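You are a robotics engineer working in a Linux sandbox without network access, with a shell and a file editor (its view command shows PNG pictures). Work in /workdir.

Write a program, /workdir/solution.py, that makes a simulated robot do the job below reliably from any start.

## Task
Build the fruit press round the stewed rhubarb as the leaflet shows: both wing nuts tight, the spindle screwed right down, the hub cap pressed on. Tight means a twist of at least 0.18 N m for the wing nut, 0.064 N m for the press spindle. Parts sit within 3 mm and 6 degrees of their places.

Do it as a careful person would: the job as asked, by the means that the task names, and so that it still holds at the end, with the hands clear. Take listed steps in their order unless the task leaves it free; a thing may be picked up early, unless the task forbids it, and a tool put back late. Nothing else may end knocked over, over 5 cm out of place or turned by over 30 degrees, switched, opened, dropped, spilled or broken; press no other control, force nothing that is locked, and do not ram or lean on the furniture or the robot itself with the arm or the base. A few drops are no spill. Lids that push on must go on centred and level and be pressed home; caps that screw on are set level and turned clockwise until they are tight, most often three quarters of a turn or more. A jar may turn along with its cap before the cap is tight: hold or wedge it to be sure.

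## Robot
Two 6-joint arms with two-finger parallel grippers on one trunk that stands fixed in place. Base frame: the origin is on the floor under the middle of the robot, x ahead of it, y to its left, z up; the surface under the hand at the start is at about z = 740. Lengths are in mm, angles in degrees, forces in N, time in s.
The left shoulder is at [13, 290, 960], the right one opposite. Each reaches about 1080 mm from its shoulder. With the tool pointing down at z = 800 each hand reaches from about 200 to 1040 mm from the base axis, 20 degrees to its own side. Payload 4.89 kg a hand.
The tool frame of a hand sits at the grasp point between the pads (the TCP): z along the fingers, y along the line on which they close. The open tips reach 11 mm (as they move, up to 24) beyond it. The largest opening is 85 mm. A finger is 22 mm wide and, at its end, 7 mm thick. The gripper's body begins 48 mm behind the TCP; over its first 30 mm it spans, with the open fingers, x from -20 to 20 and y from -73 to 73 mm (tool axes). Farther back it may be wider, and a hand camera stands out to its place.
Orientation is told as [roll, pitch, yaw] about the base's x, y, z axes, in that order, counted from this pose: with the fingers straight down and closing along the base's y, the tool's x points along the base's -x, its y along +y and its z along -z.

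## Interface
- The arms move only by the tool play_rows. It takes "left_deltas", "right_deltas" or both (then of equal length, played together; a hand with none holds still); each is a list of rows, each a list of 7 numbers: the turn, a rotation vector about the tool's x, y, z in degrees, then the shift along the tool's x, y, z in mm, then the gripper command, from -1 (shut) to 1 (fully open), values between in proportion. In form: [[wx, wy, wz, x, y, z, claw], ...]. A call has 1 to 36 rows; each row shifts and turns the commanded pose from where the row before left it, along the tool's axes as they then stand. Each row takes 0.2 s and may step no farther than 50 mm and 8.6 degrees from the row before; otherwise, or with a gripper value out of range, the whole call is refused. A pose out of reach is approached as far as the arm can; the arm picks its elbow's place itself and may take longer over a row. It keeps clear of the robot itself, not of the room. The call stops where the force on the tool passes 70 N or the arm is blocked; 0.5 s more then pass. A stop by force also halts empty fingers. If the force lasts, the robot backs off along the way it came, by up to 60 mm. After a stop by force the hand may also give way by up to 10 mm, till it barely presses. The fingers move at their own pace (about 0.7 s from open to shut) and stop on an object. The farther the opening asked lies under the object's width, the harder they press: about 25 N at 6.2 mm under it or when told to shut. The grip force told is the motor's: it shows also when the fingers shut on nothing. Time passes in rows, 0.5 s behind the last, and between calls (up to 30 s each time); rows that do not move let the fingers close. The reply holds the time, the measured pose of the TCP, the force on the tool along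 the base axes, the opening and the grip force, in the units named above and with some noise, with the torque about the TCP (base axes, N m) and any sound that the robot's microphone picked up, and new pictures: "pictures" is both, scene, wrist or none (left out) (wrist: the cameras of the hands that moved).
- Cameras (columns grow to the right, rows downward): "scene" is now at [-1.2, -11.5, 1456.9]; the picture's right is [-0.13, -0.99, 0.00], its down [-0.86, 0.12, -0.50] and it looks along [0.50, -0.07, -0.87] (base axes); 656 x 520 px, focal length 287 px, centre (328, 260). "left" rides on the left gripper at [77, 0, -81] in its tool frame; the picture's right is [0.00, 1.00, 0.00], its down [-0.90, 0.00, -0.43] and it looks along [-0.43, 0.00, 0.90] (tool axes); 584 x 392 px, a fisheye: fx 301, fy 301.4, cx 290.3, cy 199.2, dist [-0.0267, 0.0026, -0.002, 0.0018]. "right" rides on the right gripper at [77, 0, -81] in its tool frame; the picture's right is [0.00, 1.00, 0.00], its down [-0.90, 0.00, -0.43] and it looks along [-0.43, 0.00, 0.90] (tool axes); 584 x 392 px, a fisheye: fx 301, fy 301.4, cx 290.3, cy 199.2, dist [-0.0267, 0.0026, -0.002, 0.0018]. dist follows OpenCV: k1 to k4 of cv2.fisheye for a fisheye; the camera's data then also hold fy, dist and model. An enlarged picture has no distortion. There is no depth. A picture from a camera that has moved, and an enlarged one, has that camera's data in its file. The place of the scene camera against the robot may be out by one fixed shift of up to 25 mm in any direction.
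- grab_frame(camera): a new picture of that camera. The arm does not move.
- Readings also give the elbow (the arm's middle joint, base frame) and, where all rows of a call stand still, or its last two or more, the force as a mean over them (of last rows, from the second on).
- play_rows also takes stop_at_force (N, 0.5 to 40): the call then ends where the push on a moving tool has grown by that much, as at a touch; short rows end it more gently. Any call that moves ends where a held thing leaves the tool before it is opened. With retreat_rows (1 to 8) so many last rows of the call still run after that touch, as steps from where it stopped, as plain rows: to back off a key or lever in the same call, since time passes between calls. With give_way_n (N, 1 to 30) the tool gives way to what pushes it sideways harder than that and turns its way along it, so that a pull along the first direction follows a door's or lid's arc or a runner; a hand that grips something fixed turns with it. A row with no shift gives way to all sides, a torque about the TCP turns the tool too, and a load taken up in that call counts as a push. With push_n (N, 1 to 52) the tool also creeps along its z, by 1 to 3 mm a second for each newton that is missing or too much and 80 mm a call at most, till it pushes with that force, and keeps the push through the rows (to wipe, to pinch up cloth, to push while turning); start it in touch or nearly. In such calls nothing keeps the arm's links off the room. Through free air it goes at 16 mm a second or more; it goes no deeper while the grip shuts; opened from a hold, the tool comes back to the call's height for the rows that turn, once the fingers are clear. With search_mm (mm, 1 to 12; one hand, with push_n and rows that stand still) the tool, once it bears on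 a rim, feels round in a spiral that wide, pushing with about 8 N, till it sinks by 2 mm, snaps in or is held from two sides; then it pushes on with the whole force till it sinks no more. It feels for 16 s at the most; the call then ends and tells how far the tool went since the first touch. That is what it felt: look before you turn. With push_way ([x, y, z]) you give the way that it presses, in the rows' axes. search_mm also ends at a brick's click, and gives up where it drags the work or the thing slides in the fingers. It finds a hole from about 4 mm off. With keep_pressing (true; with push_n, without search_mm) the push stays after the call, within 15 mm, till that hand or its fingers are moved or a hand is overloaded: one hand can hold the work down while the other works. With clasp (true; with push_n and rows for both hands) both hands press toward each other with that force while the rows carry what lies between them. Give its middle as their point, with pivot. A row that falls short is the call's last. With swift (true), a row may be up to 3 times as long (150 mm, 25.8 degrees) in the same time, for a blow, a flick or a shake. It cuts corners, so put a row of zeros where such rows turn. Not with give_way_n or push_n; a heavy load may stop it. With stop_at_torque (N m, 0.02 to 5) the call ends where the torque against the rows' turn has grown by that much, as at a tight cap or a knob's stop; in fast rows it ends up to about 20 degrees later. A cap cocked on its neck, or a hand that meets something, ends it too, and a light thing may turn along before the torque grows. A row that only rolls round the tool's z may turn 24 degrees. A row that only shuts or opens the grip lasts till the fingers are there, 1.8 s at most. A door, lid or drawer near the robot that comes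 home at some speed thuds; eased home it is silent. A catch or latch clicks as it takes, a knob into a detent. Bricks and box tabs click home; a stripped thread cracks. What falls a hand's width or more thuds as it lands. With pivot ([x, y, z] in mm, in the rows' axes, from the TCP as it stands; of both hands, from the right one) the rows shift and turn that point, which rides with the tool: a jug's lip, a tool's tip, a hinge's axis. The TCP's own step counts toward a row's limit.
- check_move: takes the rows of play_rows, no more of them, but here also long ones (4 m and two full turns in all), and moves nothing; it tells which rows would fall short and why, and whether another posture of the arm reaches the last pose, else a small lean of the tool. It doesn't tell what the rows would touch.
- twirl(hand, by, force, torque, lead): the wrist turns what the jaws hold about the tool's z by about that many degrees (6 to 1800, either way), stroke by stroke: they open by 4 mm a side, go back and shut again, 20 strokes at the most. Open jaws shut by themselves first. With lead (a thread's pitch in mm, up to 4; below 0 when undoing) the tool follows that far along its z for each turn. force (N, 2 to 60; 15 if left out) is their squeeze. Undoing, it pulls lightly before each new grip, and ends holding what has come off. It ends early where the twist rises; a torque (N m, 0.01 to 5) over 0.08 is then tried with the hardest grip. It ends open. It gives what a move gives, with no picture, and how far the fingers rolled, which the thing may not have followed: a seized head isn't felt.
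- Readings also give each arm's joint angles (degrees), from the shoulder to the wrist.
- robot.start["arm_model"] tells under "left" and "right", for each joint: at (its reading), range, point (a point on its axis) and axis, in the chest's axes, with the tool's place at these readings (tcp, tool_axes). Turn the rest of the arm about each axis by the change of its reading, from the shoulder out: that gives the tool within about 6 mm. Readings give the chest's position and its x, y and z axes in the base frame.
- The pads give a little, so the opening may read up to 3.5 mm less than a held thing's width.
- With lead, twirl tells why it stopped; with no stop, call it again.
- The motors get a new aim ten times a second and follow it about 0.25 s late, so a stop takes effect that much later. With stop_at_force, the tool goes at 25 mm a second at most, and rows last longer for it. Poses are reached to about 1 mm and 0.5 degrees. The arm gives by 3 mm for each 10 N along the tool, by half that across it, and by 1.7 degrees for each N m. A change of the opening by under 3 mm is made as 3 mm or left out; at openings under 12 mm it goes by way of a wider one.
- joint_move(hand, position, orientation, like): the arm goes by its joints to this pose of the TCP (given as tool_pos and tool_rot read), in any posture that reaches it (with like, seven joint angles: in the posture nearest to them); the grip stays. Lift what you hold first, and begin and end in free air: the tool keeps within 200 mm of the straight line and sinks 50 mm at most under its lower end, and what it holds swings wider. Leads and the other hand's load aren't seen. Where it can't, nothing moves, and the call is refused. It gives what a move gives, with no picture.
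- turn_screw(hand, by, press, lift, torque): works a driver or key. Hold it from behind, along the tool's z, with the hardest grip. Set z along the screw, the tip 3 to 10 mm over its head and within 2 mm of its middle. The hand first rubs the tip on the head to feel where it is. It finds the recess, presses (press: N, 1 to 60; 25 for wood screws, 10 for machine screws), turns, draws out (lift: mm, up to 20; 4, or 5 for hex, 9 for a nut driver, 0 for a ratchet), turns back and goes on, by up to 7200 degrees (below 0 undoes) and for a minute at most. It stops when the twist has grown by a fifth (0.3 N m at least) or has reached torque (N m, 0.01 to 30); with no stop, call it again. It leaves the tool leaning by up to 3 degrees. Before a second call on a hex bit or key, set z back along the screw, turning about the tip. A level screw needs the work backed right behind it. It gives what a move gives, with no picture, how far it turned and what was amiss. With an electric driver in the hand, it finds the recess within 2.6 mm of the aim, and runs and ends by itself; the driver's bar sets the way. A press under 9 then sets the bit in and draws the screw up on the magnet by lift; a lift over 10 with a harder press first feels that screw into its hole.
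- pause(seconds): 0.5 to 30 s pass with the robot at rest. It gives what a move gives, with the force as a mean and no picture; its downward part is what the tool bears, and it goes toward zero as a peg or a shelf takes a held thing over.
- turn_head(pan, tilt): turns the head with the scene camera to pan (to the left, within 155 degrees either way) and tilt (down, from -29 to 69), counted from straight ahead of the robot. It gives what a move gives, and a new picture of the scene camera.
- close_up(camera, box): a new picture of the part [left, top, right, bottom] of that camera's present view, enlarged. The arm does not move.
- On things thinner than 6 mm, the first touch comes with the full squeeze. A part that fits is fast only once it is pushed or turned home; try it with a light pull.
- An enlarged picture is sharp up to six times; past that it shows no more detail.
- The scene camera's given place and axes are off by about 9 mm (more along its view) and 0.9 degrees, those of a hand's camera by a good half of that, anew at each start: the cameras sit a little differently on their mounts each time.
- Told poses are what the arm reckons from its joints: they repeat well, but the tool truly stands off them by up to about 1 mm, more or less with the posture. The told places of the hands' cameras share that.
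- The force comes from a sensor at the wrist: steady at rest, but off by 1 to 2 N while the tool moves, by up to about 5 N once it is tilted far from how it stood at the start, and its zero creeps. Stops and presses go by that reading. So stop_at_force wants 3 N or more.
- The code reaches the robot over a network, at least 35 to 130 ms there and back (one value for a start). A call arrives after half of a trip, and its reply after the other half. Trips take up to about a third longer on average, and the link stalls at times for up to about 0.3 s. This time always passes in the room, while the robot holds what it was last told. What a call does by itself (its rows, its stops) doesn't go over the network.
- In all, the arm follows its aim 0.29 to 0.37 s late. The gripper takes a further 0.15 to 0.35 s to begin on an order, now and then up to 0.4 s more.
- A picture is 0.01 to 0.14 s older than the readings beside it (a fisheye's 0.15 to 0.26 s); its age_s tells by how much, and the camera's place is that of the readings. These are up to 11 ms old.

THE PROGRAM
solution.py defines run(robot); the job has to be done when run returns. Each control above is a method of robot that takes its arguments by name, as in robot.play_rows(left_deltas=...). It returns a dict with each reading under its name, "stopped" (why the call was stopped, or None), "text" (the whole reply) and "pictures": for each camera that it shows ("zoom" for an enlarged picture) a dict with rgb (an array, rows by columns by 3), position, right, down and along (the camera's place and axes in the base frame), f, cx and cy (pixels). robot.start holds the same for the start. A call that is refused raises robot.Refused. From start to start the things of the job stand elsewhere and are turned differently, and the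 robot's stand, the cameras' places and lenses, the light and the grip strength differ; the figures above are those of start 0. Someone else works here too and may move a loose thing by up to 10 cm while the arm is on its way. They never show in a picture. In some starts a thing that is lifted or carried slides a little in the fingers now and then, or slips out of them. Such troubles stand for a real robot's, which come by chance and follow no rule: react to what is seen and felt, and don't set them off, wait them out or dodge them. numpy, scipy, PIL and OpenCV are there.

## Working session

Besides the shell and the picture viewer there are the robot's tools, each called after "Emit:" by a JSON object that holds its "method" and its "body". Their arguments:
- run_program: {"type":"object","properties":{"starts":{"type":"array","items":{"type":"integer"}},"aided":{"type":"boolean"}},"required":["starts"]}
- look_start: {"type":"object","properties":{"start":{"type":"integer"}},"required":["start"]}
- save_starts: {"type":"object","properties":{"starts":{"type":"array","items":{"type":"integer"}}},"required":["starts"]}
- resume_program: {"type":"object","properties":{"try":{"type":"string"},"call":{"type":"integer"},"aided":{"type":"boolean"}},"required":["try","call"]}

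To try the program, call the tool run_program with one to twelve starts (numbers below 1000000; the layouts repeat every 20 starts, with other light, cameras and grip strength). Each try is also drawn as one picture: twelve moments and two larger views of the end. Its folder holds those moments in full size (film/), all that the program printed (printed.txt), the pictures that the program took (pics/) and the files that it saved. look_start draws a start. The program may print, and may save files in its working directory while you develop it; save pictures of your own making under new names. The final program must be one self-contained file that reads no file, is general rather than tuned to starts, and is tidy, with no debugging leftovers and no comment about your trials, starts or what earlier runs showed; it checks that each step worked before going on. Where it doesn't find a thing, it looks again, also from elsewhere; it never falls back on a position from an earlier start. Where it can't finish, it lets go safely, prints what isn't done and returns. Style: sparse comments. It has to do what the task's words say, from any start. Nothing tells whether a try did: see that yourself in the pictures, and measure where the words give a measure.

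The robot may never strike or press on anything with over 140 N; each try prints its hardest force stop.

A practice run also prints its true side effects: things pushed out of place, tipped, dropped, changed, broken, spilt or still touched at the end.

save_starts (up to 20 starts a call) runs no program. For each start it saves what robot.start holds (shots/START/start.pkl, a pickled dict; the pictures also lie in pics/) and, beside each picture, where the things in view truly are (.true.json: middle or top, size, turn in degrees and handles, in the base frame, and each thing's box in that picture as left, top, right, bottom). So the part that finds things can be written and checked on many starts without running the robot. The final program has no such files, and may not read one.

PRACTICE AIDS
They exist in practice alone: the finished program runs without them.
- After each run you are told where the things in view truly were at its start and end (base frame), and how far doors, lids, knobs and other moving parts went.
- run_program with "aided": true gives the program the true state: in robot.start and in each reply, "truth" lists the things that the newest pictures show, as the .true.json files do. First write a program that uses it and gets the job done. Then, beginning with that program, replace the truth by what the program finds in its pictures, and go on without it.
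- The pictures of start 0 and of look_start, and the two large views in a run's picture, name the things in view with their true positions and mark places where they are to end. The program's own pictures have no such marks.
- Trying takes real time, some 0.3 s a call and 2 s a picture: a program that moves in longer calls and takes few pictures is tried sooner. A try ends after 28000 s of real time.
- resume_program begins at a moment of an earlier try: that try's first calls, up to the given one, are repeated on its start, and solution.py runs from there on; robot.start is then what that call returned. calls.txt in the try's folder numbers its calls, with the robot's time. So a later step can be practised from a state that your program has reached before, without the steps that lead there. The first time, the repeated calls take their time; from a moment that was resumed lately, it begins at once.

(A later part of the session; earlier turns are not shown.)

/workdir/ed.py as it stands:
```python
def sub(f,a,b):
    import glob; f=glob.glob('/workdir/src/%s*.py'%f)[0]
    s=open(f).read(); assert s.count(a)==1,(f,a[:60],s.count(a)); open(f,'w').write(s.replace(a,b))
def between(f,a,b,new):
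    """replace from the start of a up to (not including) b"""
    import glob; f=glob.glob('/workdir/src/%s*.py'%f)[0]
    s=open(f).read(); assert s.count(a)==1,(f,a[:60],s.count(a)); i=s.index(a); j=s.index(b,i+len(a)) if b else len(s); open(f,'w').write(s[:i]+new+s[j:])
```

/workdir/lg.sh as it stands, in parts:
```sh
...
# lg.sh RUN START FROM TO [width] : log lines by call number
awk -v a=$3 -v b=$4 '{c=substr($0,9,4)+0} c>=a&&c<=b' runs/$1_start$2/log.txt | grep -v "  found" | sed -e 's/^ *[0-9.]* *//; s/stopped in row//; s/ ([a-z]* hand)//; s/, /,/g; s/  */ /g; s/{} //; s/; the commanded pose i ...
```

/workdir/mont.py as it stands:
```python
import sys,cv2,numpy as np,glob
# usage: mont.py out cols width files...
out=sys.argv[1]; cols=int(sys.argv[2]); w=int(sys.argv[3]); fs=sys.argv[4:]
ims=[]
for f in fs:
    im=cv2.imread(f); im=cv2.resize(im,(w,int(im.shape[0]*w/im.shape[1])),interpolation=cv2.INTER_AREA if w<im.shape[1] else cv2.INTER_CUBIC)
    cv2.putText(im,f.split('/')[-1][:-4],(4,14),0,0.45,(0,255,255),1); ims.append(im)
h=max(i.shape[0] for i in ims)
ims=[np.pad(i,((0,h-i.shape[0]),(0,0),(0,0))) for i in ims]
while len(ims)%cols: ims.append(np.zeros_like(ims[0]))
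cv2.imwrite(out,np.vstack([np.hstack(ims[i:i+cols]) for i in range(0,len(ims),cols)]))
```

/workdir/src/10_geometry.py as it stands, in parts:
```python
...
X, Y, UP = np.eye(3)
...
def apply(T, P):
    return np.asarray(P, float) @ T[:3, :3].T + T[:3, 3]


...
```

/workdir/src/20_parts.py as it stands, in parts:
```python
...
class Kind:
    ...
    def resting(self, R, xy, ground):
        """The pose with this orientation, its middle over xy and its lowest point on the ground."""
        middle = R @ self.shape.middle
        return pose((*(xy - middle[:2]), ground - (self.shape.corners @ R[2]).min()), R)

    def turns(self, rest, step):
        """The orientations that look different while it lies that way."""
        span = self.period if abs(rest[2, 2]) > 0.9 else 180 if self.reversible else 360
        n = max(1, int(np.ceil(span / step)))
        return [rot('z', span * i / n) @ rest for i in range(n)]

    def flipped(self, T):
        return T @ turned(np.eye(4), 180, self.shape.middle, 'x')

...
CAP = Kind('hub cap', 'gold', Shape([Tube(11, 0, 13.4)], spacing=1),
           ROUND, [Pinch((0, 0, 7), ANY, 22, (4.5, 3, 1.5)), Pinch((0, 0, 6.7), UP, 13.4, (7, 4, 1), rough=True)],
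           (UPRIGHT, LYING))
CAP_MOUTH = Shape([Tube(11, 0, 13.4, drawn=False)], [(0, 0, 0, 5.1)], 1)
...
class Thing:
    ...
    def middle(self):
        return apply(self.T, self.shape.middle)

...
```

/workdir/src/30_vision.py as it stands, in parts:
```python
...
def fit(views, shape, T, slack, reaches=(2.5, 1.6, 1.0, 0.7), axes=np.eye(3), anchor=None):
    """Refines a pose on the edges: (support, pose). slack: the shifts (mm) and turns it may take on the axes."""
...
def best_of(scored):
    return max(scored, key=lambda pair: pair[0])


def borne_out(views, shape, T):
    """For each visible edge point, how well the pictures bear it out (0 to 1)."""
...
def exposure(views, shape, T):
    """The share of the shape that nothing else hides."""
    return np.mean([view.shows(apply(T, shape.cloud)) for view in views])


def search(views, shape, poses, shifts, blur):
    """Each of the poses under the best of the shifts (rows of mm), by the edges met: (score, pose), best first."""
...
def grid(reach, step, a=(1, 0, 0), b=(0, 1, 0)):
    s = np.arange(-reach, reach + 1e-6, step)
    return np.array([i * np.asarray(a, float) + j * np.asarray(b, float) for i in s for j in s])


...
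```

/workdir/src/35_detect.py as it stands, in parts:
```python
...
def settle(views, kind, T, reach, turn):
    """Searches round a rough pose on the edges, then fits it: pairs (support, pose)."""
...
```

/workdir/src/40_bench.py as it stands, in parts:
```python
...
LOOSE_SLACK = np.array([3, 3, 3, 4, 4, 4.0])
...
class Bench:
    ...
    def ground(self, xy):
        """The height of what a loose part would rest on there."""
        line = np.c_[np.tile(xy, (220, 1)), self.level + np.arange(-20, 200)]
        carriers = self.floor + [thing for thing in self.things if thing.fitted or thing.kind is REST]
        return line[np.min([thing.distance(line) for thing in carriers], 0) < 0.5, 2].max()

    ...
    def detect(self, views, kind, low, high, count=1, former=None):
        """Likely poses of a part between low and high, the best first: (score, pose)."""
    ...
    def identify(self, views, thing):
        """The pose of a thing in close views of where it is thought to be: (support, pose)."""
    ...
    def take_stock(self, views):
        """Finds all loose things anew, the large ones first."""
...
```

View /workdir/pics/m.png

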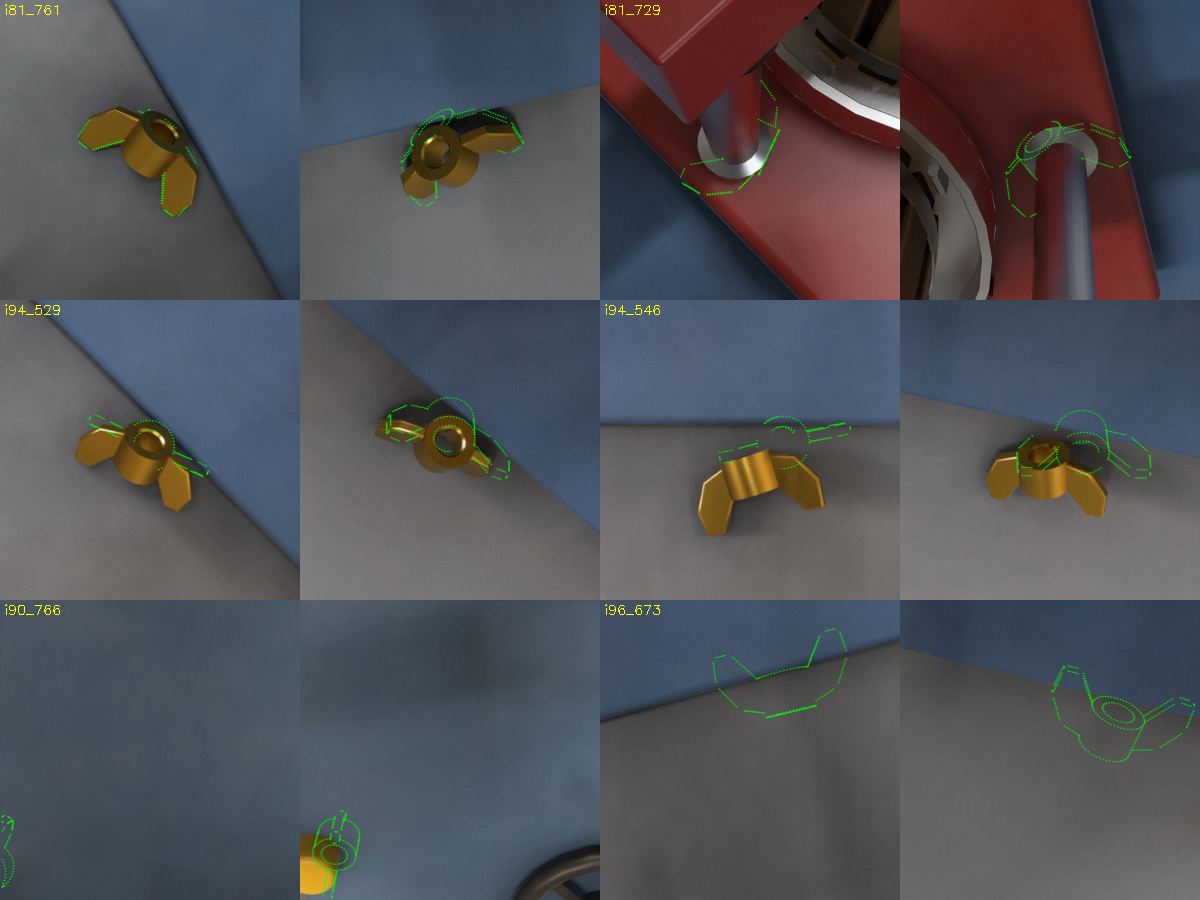

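```bash
cd /workdir && export OMP_NUM_THREADS=1 && python3 - <<'E'
from ed import *
between('40','    def identify(self, views, thing):','    def take_stock(self, views):','''    def identify(self, views, thing):
        """The pose of a thing in close views of where it is thought to be: (support, pose)."""
        kind, shape, xy = thing.kind, thing.shape, thing.middle[:2]

        def fitted(starts):
            fits = [fit(views, shape, T, LOOSE_SLACK) for _, T in starts]
            return [(share * min(1, exposure(views, shape, T) / 0.4) - 0.05, T) for share, T in fits]

        found = [fit(views, shape, thing.T, LOOSE_SLACK)]
        if found[0][0] < 0.6 or len(kind.rests) > 1:
            span = 25 + shape.reach
            found += fitted(settle(views, kind, thing.T, 12, 9))
            found += fitted(self.detect(views, kind, xy - span, xy + span, 1, thing)[:4])
        if best_of(found)[0] < 0.78:
            xy = apply(best_of(found)[1], shape.middle)[:2]
            shifts = np.vstack([grid(15, 1.5) + rise * UP for rise in (-9, -4.5, 0, 4.5)])
            for rest in kind.rests if len(kind.rests) > 1 else ():
                poses = [kind.resting(R, xy, max(self.level, self.ground(xy))) for R in kind.turns(rest, 8)]
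                found += fitted(search(views, shape, poses, shifts, 1)[:2])
        share, T = best_of(found)
        if kind is CAP:
            T = max(T, kind.flipped(T), key=lambda way: np.sum(borne_out(views, CAP_MOUTH, way) - 0.45))
        return share, kind.flipped(T) if kind.reversible and T[2, 2] < -0.5 else T

''')
E
time python3 t_insp.py '018*' nut bad draw 2>&1 | cut -c1-170
```

```text
81 718 wing nut old 0.69 [423.1  35.5 782.2] t 89.8 y 104.6 | new 0.91 [439.3  39.8 922.5] t 2 y -125 DIFF 6.0s
81 729 wing nut old 0.42 [436.3  35.  772.7] t 90.1 y 112.2 | new 0.36 [429.4  35.4 782. ] t 87 y 111 DIFF 3.0s
81 761 wing nut old 0.62 [ 447.6 -474.1  742.1] t 84.0 y 21.3 | new 0.70 [ 448.8 -476.   753.6] t 123 y 20 DIFF 3.1s
81 779 wing nut old 0.62 [ 447.6 -474.2  741.9] t 85.0 y 21.1 | new 0.93 [ 448.7 -476.   753.7] t 123 y 20 DIFF 3.0s
81 797 wing nut old 0.66 [ 447.4 -474.4  739.8] t 82.3 y 21.9 | new 0.93 [ 448.6 -475.8  753.7] t 123 y 20 DIFF 2.4s
81 815 wing nut old 0.69 [ 448.2 -473.6  739.7] t 82.6 y 20.2 | new 0.94 [ 448.5 -475.6  754.3] t 123 y 21 DIFF 3.0s
81 833 wing nut old 0.60 [ 448.2 -473.7  741.2] t 84.4 y 19.8 | new 0.74 [ 448.4 -475.8  753.5] t 123 y 21 DIFF 3.0s
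81 851 wing nut old 0.60 [ 448.2 -473.8  741.6] t 84.9 y 19.9 | new 0.93 [ 448.7 -475.8  754.1] t 123 y 20 DIFF 3.0s
81 869 wing nut old 0.65 [ 448.1 -473.8  740.7] t 85.4 y 20.4 | new 0.98 [ 448.8 -476.   753.6] t 124 y 21 DIFF 0.5s
81 893 wing nut old 0.67 [ 448.  -473.8  740.4] t 85.1 y 20.4 | new 0.99 [ 448.8 -476.   753.8] t 124 y 21 DIFF 0.5s
81 905 wing nut old 0.66 [ 447.7 -474.   740.5] t 84.7 y 21.0 | new 0.94 [ 448.6 -476.   753.7] t 123 y 21 DIFF 3.0s
81 917 wing nut old 0.60 [ 448.8 -473.9  739.2] t 85.7 y 18.6 | new 0.88 [ 448.5 -475.9  753.5] t 123 y 21 DIFF 2.7s
81 929 wing nut old 0.54 [ 449.4 -473.4  740.6] t 87.1 y 17.8 | new 0.93 [ 448.7 -475.4  754.4] t 123 y 21 DIFF 2.9s
81 941 wing nut old 0.59 [ 449.4 -473.5  741.4] t 88.5 y 17.3 | new 0.94 [ 448.7 -475.5  754.4] t 123 y 20 DIFF 3.1s
81 953 wing nut old 0.60 [ 449.6 -473.8  741.2] t 89.2 y 17.3 | new 0.94 [ 448.8 -475.7  754.2] t 123 y 21 DIFF 3.0s
81 965 wing nut old 0.61 [ 449.1 -473.8  741. ] t 90.5 y 17.7 | new 0.94 [ 448.5 -475.8  753.8] t 123 y 20 DIFF 2.9s
81 977 wing nut old 0.65 [ 449.1 -473.8  741.1] t 91.4 y 18.3 | new 0.94 [ 448.7 -475.8  753.6] t 123 y 20 DIFF 2.9s
81 989 wing nut old 0.68 [ 449.  -473.8  742. ] t 91.8 y 17.8 | new 0.93 [ 448.5 -475.9  754.4] t 123 y 21 DIFF 2.6s
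82 689 wing nut old 0.65 [339.5  89.3 921.8] t 6.9 y 107.1 | new 0.86 [341.1  89.6 921.9] t 3 y 101 DIFF 7.0s
85 553 wing nut old 0.63 [ 419.1 -398.4  748. ] t 2.6 y 70.7 | new 0.92 [ 418.9 -397.9  748.4] t 0 y 81 DIFF 5.4s
87 724 wing nut old 0.58 [339.6  89.6 921.5] t 2.1 y -137.2 | new 0.91 [339.4  90.3 921.9] t 1 y 64 DIFF 7.4s
88 642 wing nut old 0.64 [436.8  92.1 927.2] t 1.5 y 56.9 | new 0.89 [439.9  89.9 921.8] t 3 y 56 DIFF 8.0s
88 690 wing nut old 0.67 [437.2  92.3 927.3] t 1.0 y 54.6 | new 0.90 [440.1  90.2 921.7] t 1 y 55 DIFF 7.3s
88 784 wing nut old 0.51 [ 480.2 -384.1  749.5] t 0.3 y 56.3 | new 0.91 [ 480.3 -384.2  749.3] t 0 y 77 DIFF 5.4s
90 669 wing nut old 0.58 [389.1  90.  922.4] t 2.0 y -142.4 | new 0.89 [388.9  90.1 922.6] t 1 y -122 DIFF 5.5s
90 766 wing nut old 0.35 [ 458.  -394.8  759.3] t 0.8 y -8.7 | new 0.27 [ 469.1 -391.8  756.9] t 90 y -28 DIFF 3.0s
94 500 wing nut old 0.44 [ 422.3 -455.   749. ] t 3.6 y -7.9 | new 0.87 [ 422.  -454.7  749.1] t 2 y 125 DIFF 5.2s
94 529 wing nut old 0.46 [ 380.1 -527.   737.5] t 2.8 y 18.3 | new 0.92 [ 378.2 -524.9  755.4] t 130 y 17 DIFF 4.6s
94 546 wing nut old 0.37 [ 378.5 -537.1  740.3] t 4.1 y -3.1 | new 0.63 [ 377.4 -529.9  747.8] t 90 y 15 DIFF 7.9s
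94 575 wing nut old 0.48 [ 422.3 -453.8  749.4] t 2.3 y -8.6 | new 0.91 [ 421.9 -453.9  749.4] t 2 y -55 DIFF 4.1s
94 745 wing nut old 0.57 [390.  -10.3 921.8] t 3.1 y 48.0 | new 0.91 [390.   -9.7 921.9] t 1 y 62 DIFF 8.0s
96 673 wing nut old 0.05 [ 384.4 -483.6  751.4] t 89.2 y 178.3 | new 0.19 [ 398.2 -472.2  760.4] t 90 y 176 DIFF 2.9s
real	2m13.369s
user	2m18.213s
sys	0m1.495s
```

```bash
cd /workdir && python3 mont.py pics/m.png 2 600 pics/i81_761.png pics/i94_529.png pics/i94_546.png pics/i81_833.png; grep -n "wing nut" runs/018_start94/log.txt | sed -n 1,30p | cut -c1-150
```

```text
59:  127.5   82   found wing nut [ 441.7 -415.   755.9] tilt 87 yaw 60
60:  127.5   82   found wing nut [ 379.8 -532.4  746.9] tilt 127 yaw 17
411:  744.3  466 === STEP 12 wing nut wall 1313 cpu 111
415:  753.8  473 inspect wing nut 0.90 [ 432.9 -409.   756.8] tilt 89.1 yaw 58.4 moved 1.3 4.8 miss 408.1 -183.2 89.1
417:  753.8  473 plan right pinch [ 0.  0. 17.] facing 1 lean 0 depth 3 aside 0 wing nut [ 447.3 -418.   771.1] tilt 180.0 yaw -31.6
441:  794.9  500 inspect wing nut 0.44 [ 422.3 -455.   749. ] tilt 3.6 yaw -7.9 moved 23.4 142.8 miss 445.6 -180.4 3.6
454:  820.7  520   found wing nut [ 379.9 -533.6  747.4] tilt 126 yaw 21
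455:  820.7  520   found wing nut [ 380.5 -526.6  755.6] tilt 96 yaw 27
462:  858.4  529 inspect wing nut 0.46 [ 380.1 -527.   737.5] tilt 2.8 yaw 18.3 moved 22.2 98.1 miss 517.0 -192.0 2.8
464:  858.4  529 plan right pinch [ 0.  0. 17.] facing 0 lean 0 depth 4 aside 0 wing nut [ 378.4 -526.7  772.9] tilt 177.2 yaw 108.3
475:  875.0  540 TROUBLE in pick : the fingers missed the wing nut
479:  880.5  546 inspect wing nut 0.37 [ 378.5 -537.1  740.3] tilt 4.1 yaw -3.1 moved 10.1 22.3 miss 527.5 -189.2 4.1
492:  907.2  566   found wing nut [ 424.2 -452.5  759.2] tilt 125 yaw -49
493:  907.2  566   found wing nut [ 394.  -539.3  749.8] tilt 90 yaw 167
500:  950.2  575 inspect wing nut 0.48 [ 422.3 -453.8  749.4] tilt 2.3 yaw -8.6 moved 19.6 127.0 miss 445.4 -180.0 2.3
502:  950.2  575 plan right pinch [ 0.  0. 17.] facing 0 lean 0 depth 8 aside 0 wing nut [ 422.1 -454.2  780.5] tilt 180.0 yaw 81.4
513:  969.6  586 TROUBLE in pick : the fingers missed the wing nut
517:  975.5  592 inspect wing nut 0.87 [ 422.4 -454.9  748.2] tilt 0.3 yaw 103.5 moved 1.1 112.0 miss 446.0 -181.2 0.3
519:  975.5  592 plan right pinch [ 0.  0. 17.] facing 1 lean 0 depth 8 aside 0 wing nut [ 422.4 -454.8  780.5] tilt 180.0 yaw 13.5
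548: 1032.4  623 inspect wing nut 0.93 [390.3  -9.9 927.8] tilt 1.1 yaw 145.0 moved 0.6 1.4 miss 0.1 -1.5 1.1
679: 1223.4  745 inspect wing nut 0.57 [390.  -10.3 921.8] tilt 3.1 yaw 48.0 moved 0.8 12.9 miss 0.3 -7.5 3.1
680: 1223.4  745 === STEP 13 wing nut wall 2260 cpu 205
684: 1239.1  752 inspect wing nut 0.87 [ 377.4 -530.2  747.9] tilt 89.9 yaw 17.3 moved 24.2 149.5 miss 330.7 -192.4 89.9
686: 1239.1  752 plan right pinch [ 0.  0. 17.] facing 1 lean 0 depth 3 aside 2 wing nut [ 383.1 -548.4  761.8] tilt 180.0 yaw -72.7
710: 1285.1  779 inspect wing nut 0.85 [ 403.4 -488.2  749.1] tilt 0.6 yaw 85.3 moved 18.8 97.1 miss 278.5 -180.3 0.6
712: 1285.1  779 plan right pinch [ 0.  0. 17.] facing 0 lean 0 depth 8 aside 0 wing nut [ 403.5 -488.2  780.6] tilt 180.0 yaw 175.3
739: 1333.5  808 inspect wing nut 0.96 [ 390.  -209.9  927.9] tilt 0.5 yaw -65.0 moved 0.7 0.5 miss 0.4 -1.4 0.4
880: 1532.9  940 inspect wing nut 0.90 [ 389.4 -210.   921.7] tilt 1.1 yaw 28.1 moved 0.7 156.4 miss 0.3 -7.6 1.2
```

View /workdir/pics/m.png

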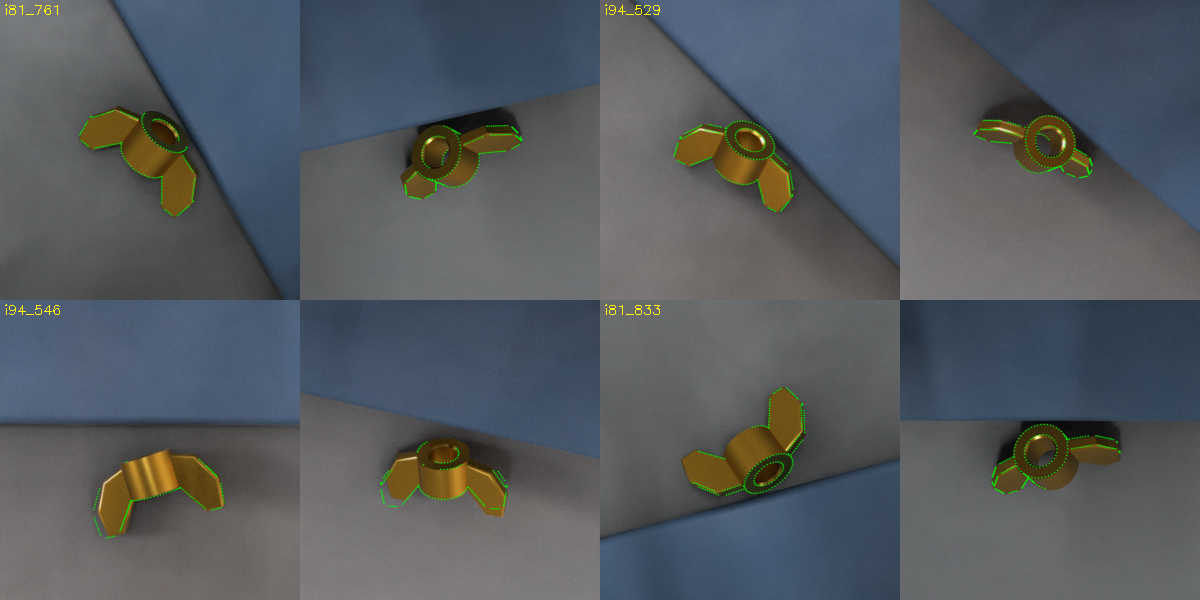

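```bash
cd /workdir && for f in runs/018_start*/log.txt runs/017_start*/log.txt; do echo "== $f"; grep -A4 -- "- start_thread" $f | grep -v "^--" | grep -v "start_thread" | sed -e 's/^ *[0-9.]* *//; s/  */ /g; s/{.push_n.: 5, .stop_at_torque.: 0.15}/PUSH/; s/\] \[[-0-9., ]*\] F/] F/' | awk '{print substr($0,1,150)}' | grep -v " 1 {}" | head -9; done 2>&1 | head -130
```

```text
== runs/018_start81/log.txt
581 . r 36 PUSH [439.7, 40.6, 961.2] F [-0.1, 1.7, 5.4] T [-0.04, 0.04, 0.01] gap 42.0 43.3 
582 . r 4 {} [439.7, 40.6, 961.2] F [0.0, 0.3, -7.0] T [0.01, -0.03, -0.05] gap 42.0 43.0 
583 . r 3 {} [439.7, 40.6, 961.2] F [-1.7, -0.7, 2.8] T [0.0, 0.02, -0.04] gap 42.0 42.4 
1127 . r 36 PUSH [439.6, -60.1, 976.8] F [-0.4, -4.8, 2.9] T [0.09, 0.06, -0.04] gap 29.6 44.6 
1128 . r 4 {} [439.6, -60.1, 976.8] F [0.8, -3.3, -6.7] T [0.13, -0.06, -0.05] gap 29.6 44.6 
1129 . r 3 {} [439.6, -60.0, 976.8] F [-0.3, -4.5, 0.4] T [0.1, 0.04, -0.06] gap 29.6 45.3 
== runs/018_start82/log.txt
570 . r 36 PUSH [340.3, 90.0, 959.4] F [0.8, -0.8, 3.3] T [0.11, 0.12, 0.06] gap 42.0 22.7 
571 . r 4 {} [340.3, 90.0, 959.4] F [1.0, -0.2, -8.8] T [0.13, 0.07, 0.0] gap 42.0 22.2 
572 . r 3 {} [340.3, 90.0, 959.4] F [0.5, -1.1, -0.3] T [0.11, 0.11, 0.0] gap 42.0 23.2 
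953 . r 36 PUSH [339.5, -10.1, 976.2] F [-0.7, -4.8, 2.2] T [0.18, 0.01, 0.0] gap 30.0 23.0 
954 . r 4 {} [339.6, -10.1, 976.2] F [0.7, -3.7, -9.8] T [0.04, -0.06, 0.01] gap 30.0 22.8 
955 . r 3 {} [339.6, -10.1, 976.2] F [-0.5, -5.3, -2.6] T [0.06, -0.02, 0.02] gap 30.0 22.8 
== runs/018_start84/log.txt
555 . r 36 PUSH [390.3, 40.7, 960.4] F [1.0, -0.6, 3.6] T [0.04, 0.17, 0.03] gap 42.1 36.7 
556 . r 4 {} [390.3, 40.7, 960.4] F [1.3, 0.3, -8.6] T [0.04, 0.15, -0.02] gap 42.1 37.0 
557 . r 3 {} [390.3, 40.7, 960.4] F [0.7, -0.5, 0.1] T [0.01, 0.17, -0.02] gap 42.1 36.8 
753 . r 36 PUSH [390.4, -159.6, 960.4] F [-0.4, -1.7, 4.5] T [-0.01, 0.11, 0.03] gap 42.1 36.8 
754 . r 4 {} [390.4, -159.6, 960.4] F [0.7, 0.3, -5.7] T [0.02, 0.05, 0.03] gap 42.1 37.4 
755 . r 3 {} [390.4, -159.6, 960.4] F [2.8, -1.2, 1.6] T [0.02, 0.09, 0.02] gap 42.1 36.8 
941 . r 36 PUSH [389.0, -60.0, 975.9] F [-2.2, -2.9, 2.2] T [-0.15, 0.15, 0.02] gap 29.9 38.8 
942 . r 4 {} [389.1, -59.9, 975.9] F [-1.2, -2.0, -8.2] T [0.06, 0.01, 0.02] gap 29.9 38.7 
943 . r 3 {} [389.1, -59.9, 975.9] F [-2.5, -3.2, -0.7] T [0.03, 0.1, 0.02] gap 29.9 38.9 
== runs/018_start85/log.txt
572 . r 36 PUSH [439.2, 39.5, 959.5] F [0.4, -2.6, 4.0] T [-0.21, -0.22, 0.02] gap 41.6 30.3 
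573 . r 4 {} [439.2, 39.6, 959.5] F [3.2, -1.9, -4.7] T [-0.11, -0.08, -0.01] gap 41.6 30.5 
573 - recover right
== runs/018_start87/log.txt
580 . r 36 PUSH [340.1, 90.4, 958.4] F [0.8, -0.3, 4.2] T [0.01, 0.08, 0.05] gap 41.9 40.9 
581 . r 4 {} [340.1, 90.4, 958.5] F [0.6, 0.6, -7.6] T [0.01, 0.09, -0.01] gap 41.9 40.6 
582 . r 3 {} [340.1, 90.4, 958.4] F [-0.2, -0.4, 0.7] T [0.01, 0.07, -0.01] gap 41.9 40.5 
== runs/018_start88/log.txt
505 . r 36 PUSH [440.1, 90.3, 961.4] F [-1.7, 0.2, 4.4] T [-0.12, -0.2, 0.07] gap 42.0 30.2 
506 . r 4 {} [440.1, 90.3, 961.4] F [-1.4, 1.4, -6.2] T [-0.14, -0.24, 0.05] gap 42.0 30.1 
507 . r 3 {} [440.1, 90.3, 961.4] F [-1.8, 0.7, 2.2] T [-0.14, -0.23, 0.05] gap 42.0 30.6 
819 . r 36 PUSH [440.9, -109.8, 960.9] F [-1.7, 0.6, 4.8] T [-0.12, -0.08, 0.05] gap 42.0 29.5 
820 . r 4 {} [440.9, -109.7, 960.9] F [-0.3, 1.2, -9.8] T [-0.07, -0.12, 0.05] gap 42.0 29.7 
821 . r 3 {} [440.9, -109.8, 960.9] F [-1.0, 0.7, -0.7] T [-0.09, -0.04, 0.05] gap 42.0 30.4 
959 . r 36 PUSH [440.5, -9.8, 975.6] F [-1.1, 1.0, 3.8] T [-0.07, -0.13, 0.02] gap 29.6 30.6 
960 . r 4 {} [440.5, -9.8, 975.6] F [-0.7, 1.5, -10.1] T [-0.1, -0.19, -0.01] gap 29.6 30.8 
961 . r 3 {} [440.5, -9.8, 975.6] F [-1.8, 0.6, -1.6] T [-0.09, -0.21, -0.01] gap 29.6 30.6 
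== runs/018_start90/log.txt
538 . r 36 PUSH [389.2, 90.1, 961.1] F [1.1, -3.7, 4.8] T [-0.13, -0.03, 0.05] gap 42.1 42.3 
539 . r 4 {} [389.1, 90.1, 961.1] F [2.8, -2.1, -5.9] T [-0.06, -0.11, 0.04] gap 42.1 41.8 
540 . r 3 {} [389.1, 90.1, 961.1] F [1.5, -3.4, 2.9] T [-0.12, -0.07, 0.04] gap 42.1 41.8 
919 . r 36 PUSH [390.0, -8.1, 974.9] F [-0.7, 0.2, 3.7] T [-0.11, -0.12, 0.04] gap 29.7 42.7 
920 . r 4 {} [390.0, -8.1, 974.9] F [-0.4, 1.5, -8.4] T [-0.1, -0.12, 0.01] gap 29.7 42.9 
921 . r 3 {} [390.0, -8.1, 974.9] F [-1.3, 0.2, -0.2] T [-0.06, -0.1, 0.04] gap 29.7 42.8 
== runs/018_start92/log.txt
513 . r 36 PUSH [339.7, -10.2, 959.7] F [-0.9, -0.8, 5.2] T [-0.06, -0.04, 0.02] gap 42.0 38.5 
514 . r 4 {} [339.8, -10.2, 959.7] F [-2.0, 1.8, -7.1] T [0.05, -0.09, -0.02] gap 42.0 38.5 
515 . r 3 {} [339.7, -10.2, 959.7] F [-0.4, -0.3, -0.2] T [0.02, -0.02, -0.02] gap 42.0 37.9 
699 . r 36 PUSH [340.2, -210.0, 959.4] F [-0.7, 0.6, 2.7] T [-0.06, -0.05, -0.01] gap 42.0 38.6 
700 . r 4 {} [340.2, -210.0, 959.4] F [-1.9, 2.7, -8.2] T [-0.09, -0.08, -0.04] gap 42.0 38.5 
701 . r 3 {} [340.2, -210.0, 959.4] F [-4.0, 1.8, -0.3] T [-0.08, -0.01, -0.03] gap 42.0 38.6 
856 . r 36 PUSH [339.7, -109.7, 974.9] F [-1.6, -0.2, 5.2] T [-0.05, 0.06, -0.02] gap 30.0 39.8 
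857 . r 4 {} [339.7, -109.7, 974.9] F [0.0, 0.9, -9.0] T [-0.02, -0.05, -0.05] gap 30.0 39.5 
858 . r 3 {} [339.7, -109.7, 974.9] F [-0.7, -0.1, -0.2] T [0.01, -0.05, -0.05] gap 30.0 39.6 
== runs/018_start94/log.txt
613 . r 36 PUSH [389.8, -10.1, 959.2] F [-0.9, -3.2, 3.5] T [-0.1, 0.1, 0.03] gap 42.2 33.3 
614 . r 4 {} [389.8, -10.1, 959.2] F [0.5, -2.5, -7.1] T [-0.05, 0.07, 0.01] gap 42.2 33.9 
615 . r 3 {} [389.8, -10.1, 959.2] F [-0.7, -3.5, 0.5] T [-0.12, 0.13, 0.02] gap 42.2 33.4 
798 . r 36 PUSH [390.6, -209.6, 960.5] F [2.4, -2.1, 4.3] T [-0.07, -0.04, 0.03] gap 42.2 33.6 
799 . r 4 {} [390.6, -209.6, 960.5] F [6.1, -0.8, -8.1] T [0.05, 0.0, 0.04] gap 42.2 33.4 
800 . r 3 {} [390.6, -209.6, 960.5] F [4.3, -1.2, -0.5] T [-0.01, 0.04, 0.04] gap 42.2 33.9 
988 . r 36 PUSH [390.1, -109.4, 975.9] F [2.2, -1.0, 4.4] T [-0.04, 0.0, 0.01] gap 30.0 34.5 
989 . r 4 {} [390.2, -109.5, 976.0] F [0.5, 0.8, -9.6] T [-0.03, -0.03, -0.02] gap 30.0 34.1 
990 . r 3 {} [390.1, -109.4, 976.0] F [2.4, -0.9, -1.9] T [-0.05, 0.02, -0.01] gap 30.0 35.2 
== runs/018_start96/log.txt
516 . r 36 PUSH [340.1, 40.0, 959.2] F [-1.7, -4.5, 2.9] T [0.08, -0.04, 0.01] gap 41.9 34.9 
517 . r 4 {} [340.1, 40.0, 959.3] F [0.1, -3.3, -6.4] T [0.12, -0.04, -0.02] gap 41.9 34.6 
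518 . r 3 {} [340.1, 40.0, 959.3] F [-0.9, -4.3, 0.8] T [0.03, 0.02, -0.03] gap 41.9 34.3 
938 . r 36 PUSH [341.0, -60.5, 975.1] F [-3.0, 0.0, 2.1] T [-0.18, -0.11, 0.0] gap 30.1 35.7 
939 . r 4 {} [341.0, -60.5, 975.1] F [-2.3, 1.6, -9.1] T [0.04, -0.15, -0.02] gap 30.1 35.4 
940 . r 3 {} [341.1, -60.5, 975.1] F [-3.3, 0.4, -1.7] T [0.0, -0.05, 0.0] gap 30.1 35.8 
== runs/018_start97/log.txt
602 . r 36 PUSH [489.5, 40.7, 959.2] F [1.0, 3.6, 4.3] T [-0.02, 0.09, 0.01] gap 42.2 27.4 
603 . r 4 {} [489.5, 40.6, 959.2] F [2.0, 4.8, -4.3] T [-0.01, 0.01, 0.01] gap 42.2 27.4 
603 - recover right
== runs/018_start99/log.txt
504 . r 36 PUSH [390.0, 39.7, 959.8] F [-0.7, -3.4, 5.1] T [0.04, 0.13, 0.04] gap 41.9 29.6 
505 . r 4 {} [390.0, 39.7, 959.8] F [0.6, -2.9, -4.6] T [0.04, 0.07, 0.0] gap 41.9 28.7 
505 - recover right
== runs/017_start61/log.txt
443 . r 36 PUSH [439.7, 39.7, 960.3] F [-4.4, -0.9, 6.0] T [-0.03, 0.01, 0.05] gap 42.0 40.0 
444 . r 4 {} [439.8, 39.7, 960.4] F [-2.4, 1.1, -5.5] T [0.01, -0.05, 0.04] gap 42.0 38.7 
445 . r 3 {} [439.8, 39.7, 960.4] F [-3.6, 0.0, 0.8] T [-0.02, 0.02, 0.04] gap 42.0 39.4 
== runs/017_start62/log.txt
== runs/017_start65/log.txt
== runs/017_start72/log.txt
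== runs/017_start78/log.txt
476 . r 36 PUSH [440.1, 90.4, 959.5] F [0.1, -4.6, 4.0] T [0.02, 0.09, 0.04] gap 42.0 20.6 
477 . r 4 {} [440.1, 90.5, 959.5] F [1.0, -3.4, -5.0] T [0.05, 0.0, 0.05] gap 42.0 20.2 
478 . r 3 {} [440.1, 90.5, 959.5] F [-0.1, -4.6, 1.8] T [0.02, 0.03, 0.05] gap 42.0 19.9 
648 . r 36 PUSH [440.0, -109.7, 959.7] F [0.0, -1.3, 5.8] T [0.01, 0.15, 0.06] gap 42.0 20.5 
649 . r 4 {} [440.0, -109.7, 959.7] F [1.2, 0.0, -8.1] T [0.03, 0.1, -0.01] gap 42.0 19.8 
650 . r 3 {} [440.0, -109.7, 959.7] F [0.2, -0.5, 0.6] T [0.0, 0.1, -0.01] gap 42.0 20.7 
816 . r 36 PUSH [440.5, -9.9, 976.2] F [0.1, -0.4, 3.9] T [-0.03, 0.07, 0.04] gap 30.0 21.5 
817 . r 4 {} [440.4, -9.9, 976.3] F [0.8, 0.1, -11.6] T [-0.01, 0.07, 0.01] gap 30.0 22.4 
818 . r 3 {} [440.4, -9.9, 976.3] F [-0.2, -0.4, -2.9] T [-0.05, 0.08, 0.02] gap 30.0 21.5 
== runs/017_start79/log.txt
```

```bash
cd /workdir && cat t_tight.py; python3 t_tight.py 018 2>&1 | cut -c1-230 | head -70
```

```text
import sys,glob,re
for d in sorted(glob.glob('runs/%s_start*'%sys.argv[1]),key=lambda d:int(d.split('start')[1])):
    L=open(d+'/log.txt').read().split('\n'); on=False; out=[]; step=''; strokes=0
    for l in L:
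        b=l[13:]
        if b.startswith('=== STEP'): step=b.split()[2]; strokes=0
        if b.startswith('- take_for'): strokes+=1
        if b.startswith('- tighten'): on=True; out.append('\n   s%s n%d:'%(step,strokes)); y0=None; continue
        if on:
            m=re.search(r'\. r (\d+) .*?\} \[(.*?)\] \[(.*?)\] F \[(.*?)\] T \[(.*?)\] gap (\S+) (\S+)',b)
            if not m or float(m.group(6))>45: on=False; out.append('g%s'%g); continue
            g=m.group(7); yaw=float(m.group(3).split(',')[2]); tz=float(m.group(5).split(',')[2]); y0=yaw if y0 is None else y0
            out.append(('|%.0f°:%.0f'%((y0-yaw+180)%360-180,tz*100)) if m.group(1)=='1' else '%.0f'%(tz*100))
    print(d.split('start')[1],' '.join(out)[:1500])
81 
   s12 n11: -9 |2°:13 3 |6°:10 5 |8°:8 4 |12°:4 -6 |15°:2 -5 |18°:-3 -9 |20°:6 2 |24°:16 5 |26°:18 11 |29°:21 7 |32°:29 11 |35°:33 13 |38°:39 17 |41°:42 30 23 23 |44°:44 25 18 26 |47°:55 29 37 21 g44.5 
   s14 n4: -14 |3°:4 4 3 3 |6°:5 2 |8°:6 4 4 4 |9°:-7 -7 g0.0
82 
   s12 n11: -7 |2°:14 10 |5°:18 14 |8°:21 11 |11°:31 22 |14°:30 24 |17°:41 20 |20°:36 34 24 20 |23°:48 34 25 35 g22.7 
   s14 n4: -7 |2°:10 10 10 9 |2°:1 -2 g0.0
84 
   s12 n11: -7 |2°:16 12 |6°:15 9 |9°:15 1 |12°:10 5 |15°:6 2 |18°:4 -7 |21°:-1 -8 |24°:11 6 |26°:22 9 |29°:26 11 |32°:31 20 |35°:34 24 |38°:38 25 |41°:41 32 19 14 |44°:51 28 28 20 |47°:57 46 27 20 |50°:62 39 24 30 |52°:69 47 39 3
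   s13 n11: -7 |2°:17 10 |5°:12 4 |8°:10 6 |12°:7 -2 |14°:3 -8 |18°:1 -10 |20°:13 11 |23°:18 10 |26°:24 18 |29°:27 23 |32°:30 20 |35°:37 16 |38°:42 23 |41°:44 40 12 35 |44°:50 16 |47°:57 27 |50°:63 28 |52°:69 54 33 39 g39.2 
   s14 n4: -5 |2°:10 10 |6°:11 10 |9°:12 10 |12°:12 12 12 12 |12°:0 0 g0.2
85 
87 
   s12 n11: -6 |2°:14 12 |6°:10 4 |8°:6 1 |12°:2 -2 |15°:-2 -4 |18°:1 -3 |20°:13 10 |23°:19 11 |26°:22 14 |29°:25 18 |32°:31 25 |35°:38 25 |38°:42 30 20 20 |41°:47 37 25 21 |44°:55 37 28 24 |46°:60 43 30 26 |50°:63 41 36 29 g42.0
88 
   s12 n11: -7 |3°:10 4 |6°:6 1 |9°:2 -2 |12°:-2 -6 |15°:7 3 |18°:13 10 |21°:18 11 |24°:20 14 |26°:23 13 |29°:26 14 |32°:31 24 |35°:36 21 |38°:42 28 |41°:45 39 28 21 |44°:48 32 28 23 |47°:58 35 31 29 g30.5 
   s12 n12: -1 |3°:13 5 |6°:10 -2 |9°:7 0 |12°:5 -3 |15°:3 1 |18°:2 -4 |21°:12 11 |23°:25 20 |26°:41 32 21 21 |29°:56 38 30 32 g31.1 
   s12 n13: -7 |3°:27 23 |5°:45 32 27 25 |8°:65 51 41 37 g30.3 
   s13 n11: -1 |2°:18 8 |6°:24 18 |8°:27 18 |11°:28 14 |14°:38 30 26 17 |17°:41 23 |20°:38 30 37 23 g31.0 
   s14 n4: -7 |3°:10 9 |6°:11 11 |9°:13 11 |12°:12 10 |15°:12 11 |17°:44 44 45 43 |18°:1 -1 g0.0
90 
   s12 n11: -8 |3°:11 2 |6°:8 2 |9°:3 -1 |12°:-1 -6 |15°:3 -3 |18°:15 12 |21°:18 10 |24°:22 11 |26°:27 16 |29°:32 16 |33°:37 25 |35°:40 26 |38°:45 35 23 16 |41°:48 34 36 27 g43.1 
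   s14 n4: -1 |3°:12 11 |6°:13 12 12 11 |6°:3 -1 g0.1
92 
   s12 n11: -13 |3°:17 10 |6°:15 7 |9°:11 1 |12°:5 -3 |15°:4 -1 |18°:-1 -1 |21°:1 0 |24°:13 2 |26°:20 11 |29°:24 7 |32°:30 18 |35°:31 15 |38°:40 17 |41°:43 27 29 19 |44°:48 35 28 24 g40.1 
   s13 n11: -14 |2°:11 -3 |5°:14 8 |8°:10 2 |12°:8 -16 |14°:4 -6 |18°:0 -11 |21°:-5 -21 |24°:10 3 |26°:16 13 |29°:22 12 |32°:22 9 |35°:29 5 |38°:36 22 |41°:41 20 |44°:41 11 |47°:41 42 40 14 g40.2 
   s14 n4: -12 |2°:6 5 |6°:9 6 |8°:9 7 8 7 |9°:-3 -6 g0.0
94 
   s12 n11: -4 |3°:5 4 |6°:1 0 |9°:-1 -3 |12°:-3 -7 |15°:8 5 |18°:10 2 |21°:15 11 |24°:14 11 |26°:20 15 |29°:28 20 |32°:28 19 |35°:36 18 |38°:39 27 19 16 |41°:44 31 24 29 g34.8 
   s13 n11: -2 |3°:8 0 |6°:5 0 |9°:1 -3 |12°:-2 -8 |15°:-4 -10 |18°:6 2 |21°:12 1 |24°:16 13 |27°:19 13 |30°:21 8 |32°:24 25 7 10 |35°:28 25 10 12 |38°:35 17 |41°:43 40 15 10 |44°:43 28 35 8 |47°:49 35 20 29 g34.5 
   s14 n4: -12 |2°:8 8 |5°:8 7 |8°:11 10 10 10 |9°:-1 -4 g0.0
96 
   s12 n11: -11 |2°:6 2 |6°:-1 -2 |9°:-2 -5 |12°:-9 -10 |14°:3 -3 |17°:9 5 |20°:12 2 |23°:16 6 |26°:19 7 |29°:25 13 |32°:30 20 |35°:35 18 |38°:38 26 20 17 |41°:48 38 26 22 |44°:54 33 28 22 |47°:56 43 29 30 g35.3 
   s14 n4: -8 |3°:6 5 |6°:7 7 |9°:7 7 |12°:8 7 |15°:8 6 |18°:12 10 9 10 |18°:-1 -5 g0.0
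97 
99 
```

```bash
cd /workdir && cat ed.py && grep -n "def " src/60_job.py | head -60 && grep -n "0.78" src/40_bench.py
```

```text
def sub(f,a,b):
    import glob; f=glob.glob('/workdir/src/%s*.py'%f)[0]
    s=open(f).read(); assert s.count(a)==1,(f,a[:60],s.count(a)); open(f,'w').write(s.replace(a,b))
def between(f,a,b,new):
    """replace from the start of a up to (not including) b"""
    import glob; f=glob.glob('/workdir/src/%s*.py'%f)[0]
    s=open(f).read(); assert s.count(a)==1,(f,a[:60],s.count(a)); i=s.index(a); j=s.index(b,i+len(a)) if b else len(s); open(f,'w').write(s[:i]+new+s[j:])
10:    def __init__(self, robot):
17:    def build(self):
22:    def assemble(self):
27:    def use(self, hand):
34:    def arm_for(self, p):
40:    def get_bearings(self):
47:    def furnish(self, base, mat, leaflet):
57:    def overview(self):
71:    def calibrate_camera(self, arm):
95:    def feel_plate(self, base):
110:    def survey(self):
123:    def close_looks(self, thing):
131:    def inspect(self, thing):
140:    def locate(self, kind, thing):
156:    def fit_part(self, step):
171:    def bring(self, thing, step):
179:    def clear_away(self, thing):
185:    def hindrance(self, thing, step):
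196:    def in_place(self, thing, step):
202:    def finish(self, thing, step):
207:    def recover(self):
219:    def pick(self, thing, step, ranks):
246:    def reach_round(self, T, width):
257:    def close_on(self, thing, width):
268:    def last_look(self, thing):
276:    def lift(self):
284:    def still_holds(self):
290:    def check_hold(self):
305:    def put(self, step, ranks=RANKS):
326:    def let_go(self):
332:    def set_down(self):
339:    def lower(self, place, T):
358:    def start_thread(self, step):
373:    def take_for_turning(self, thing, step):
400:    def roll(self, degrees, step, **options):
412:    def turn(self, thing, thread, degrees, step, **options):
417:    def turn_left(self):
422:    def screw_down(self, thing, step):
440:    def tighten(self, thing, thread, zero):
450:    def press_home(self, cap, step):
465:    def leave(self):
473:def run(robot):
108:        if best_of(found)[0] < 0.78:
```

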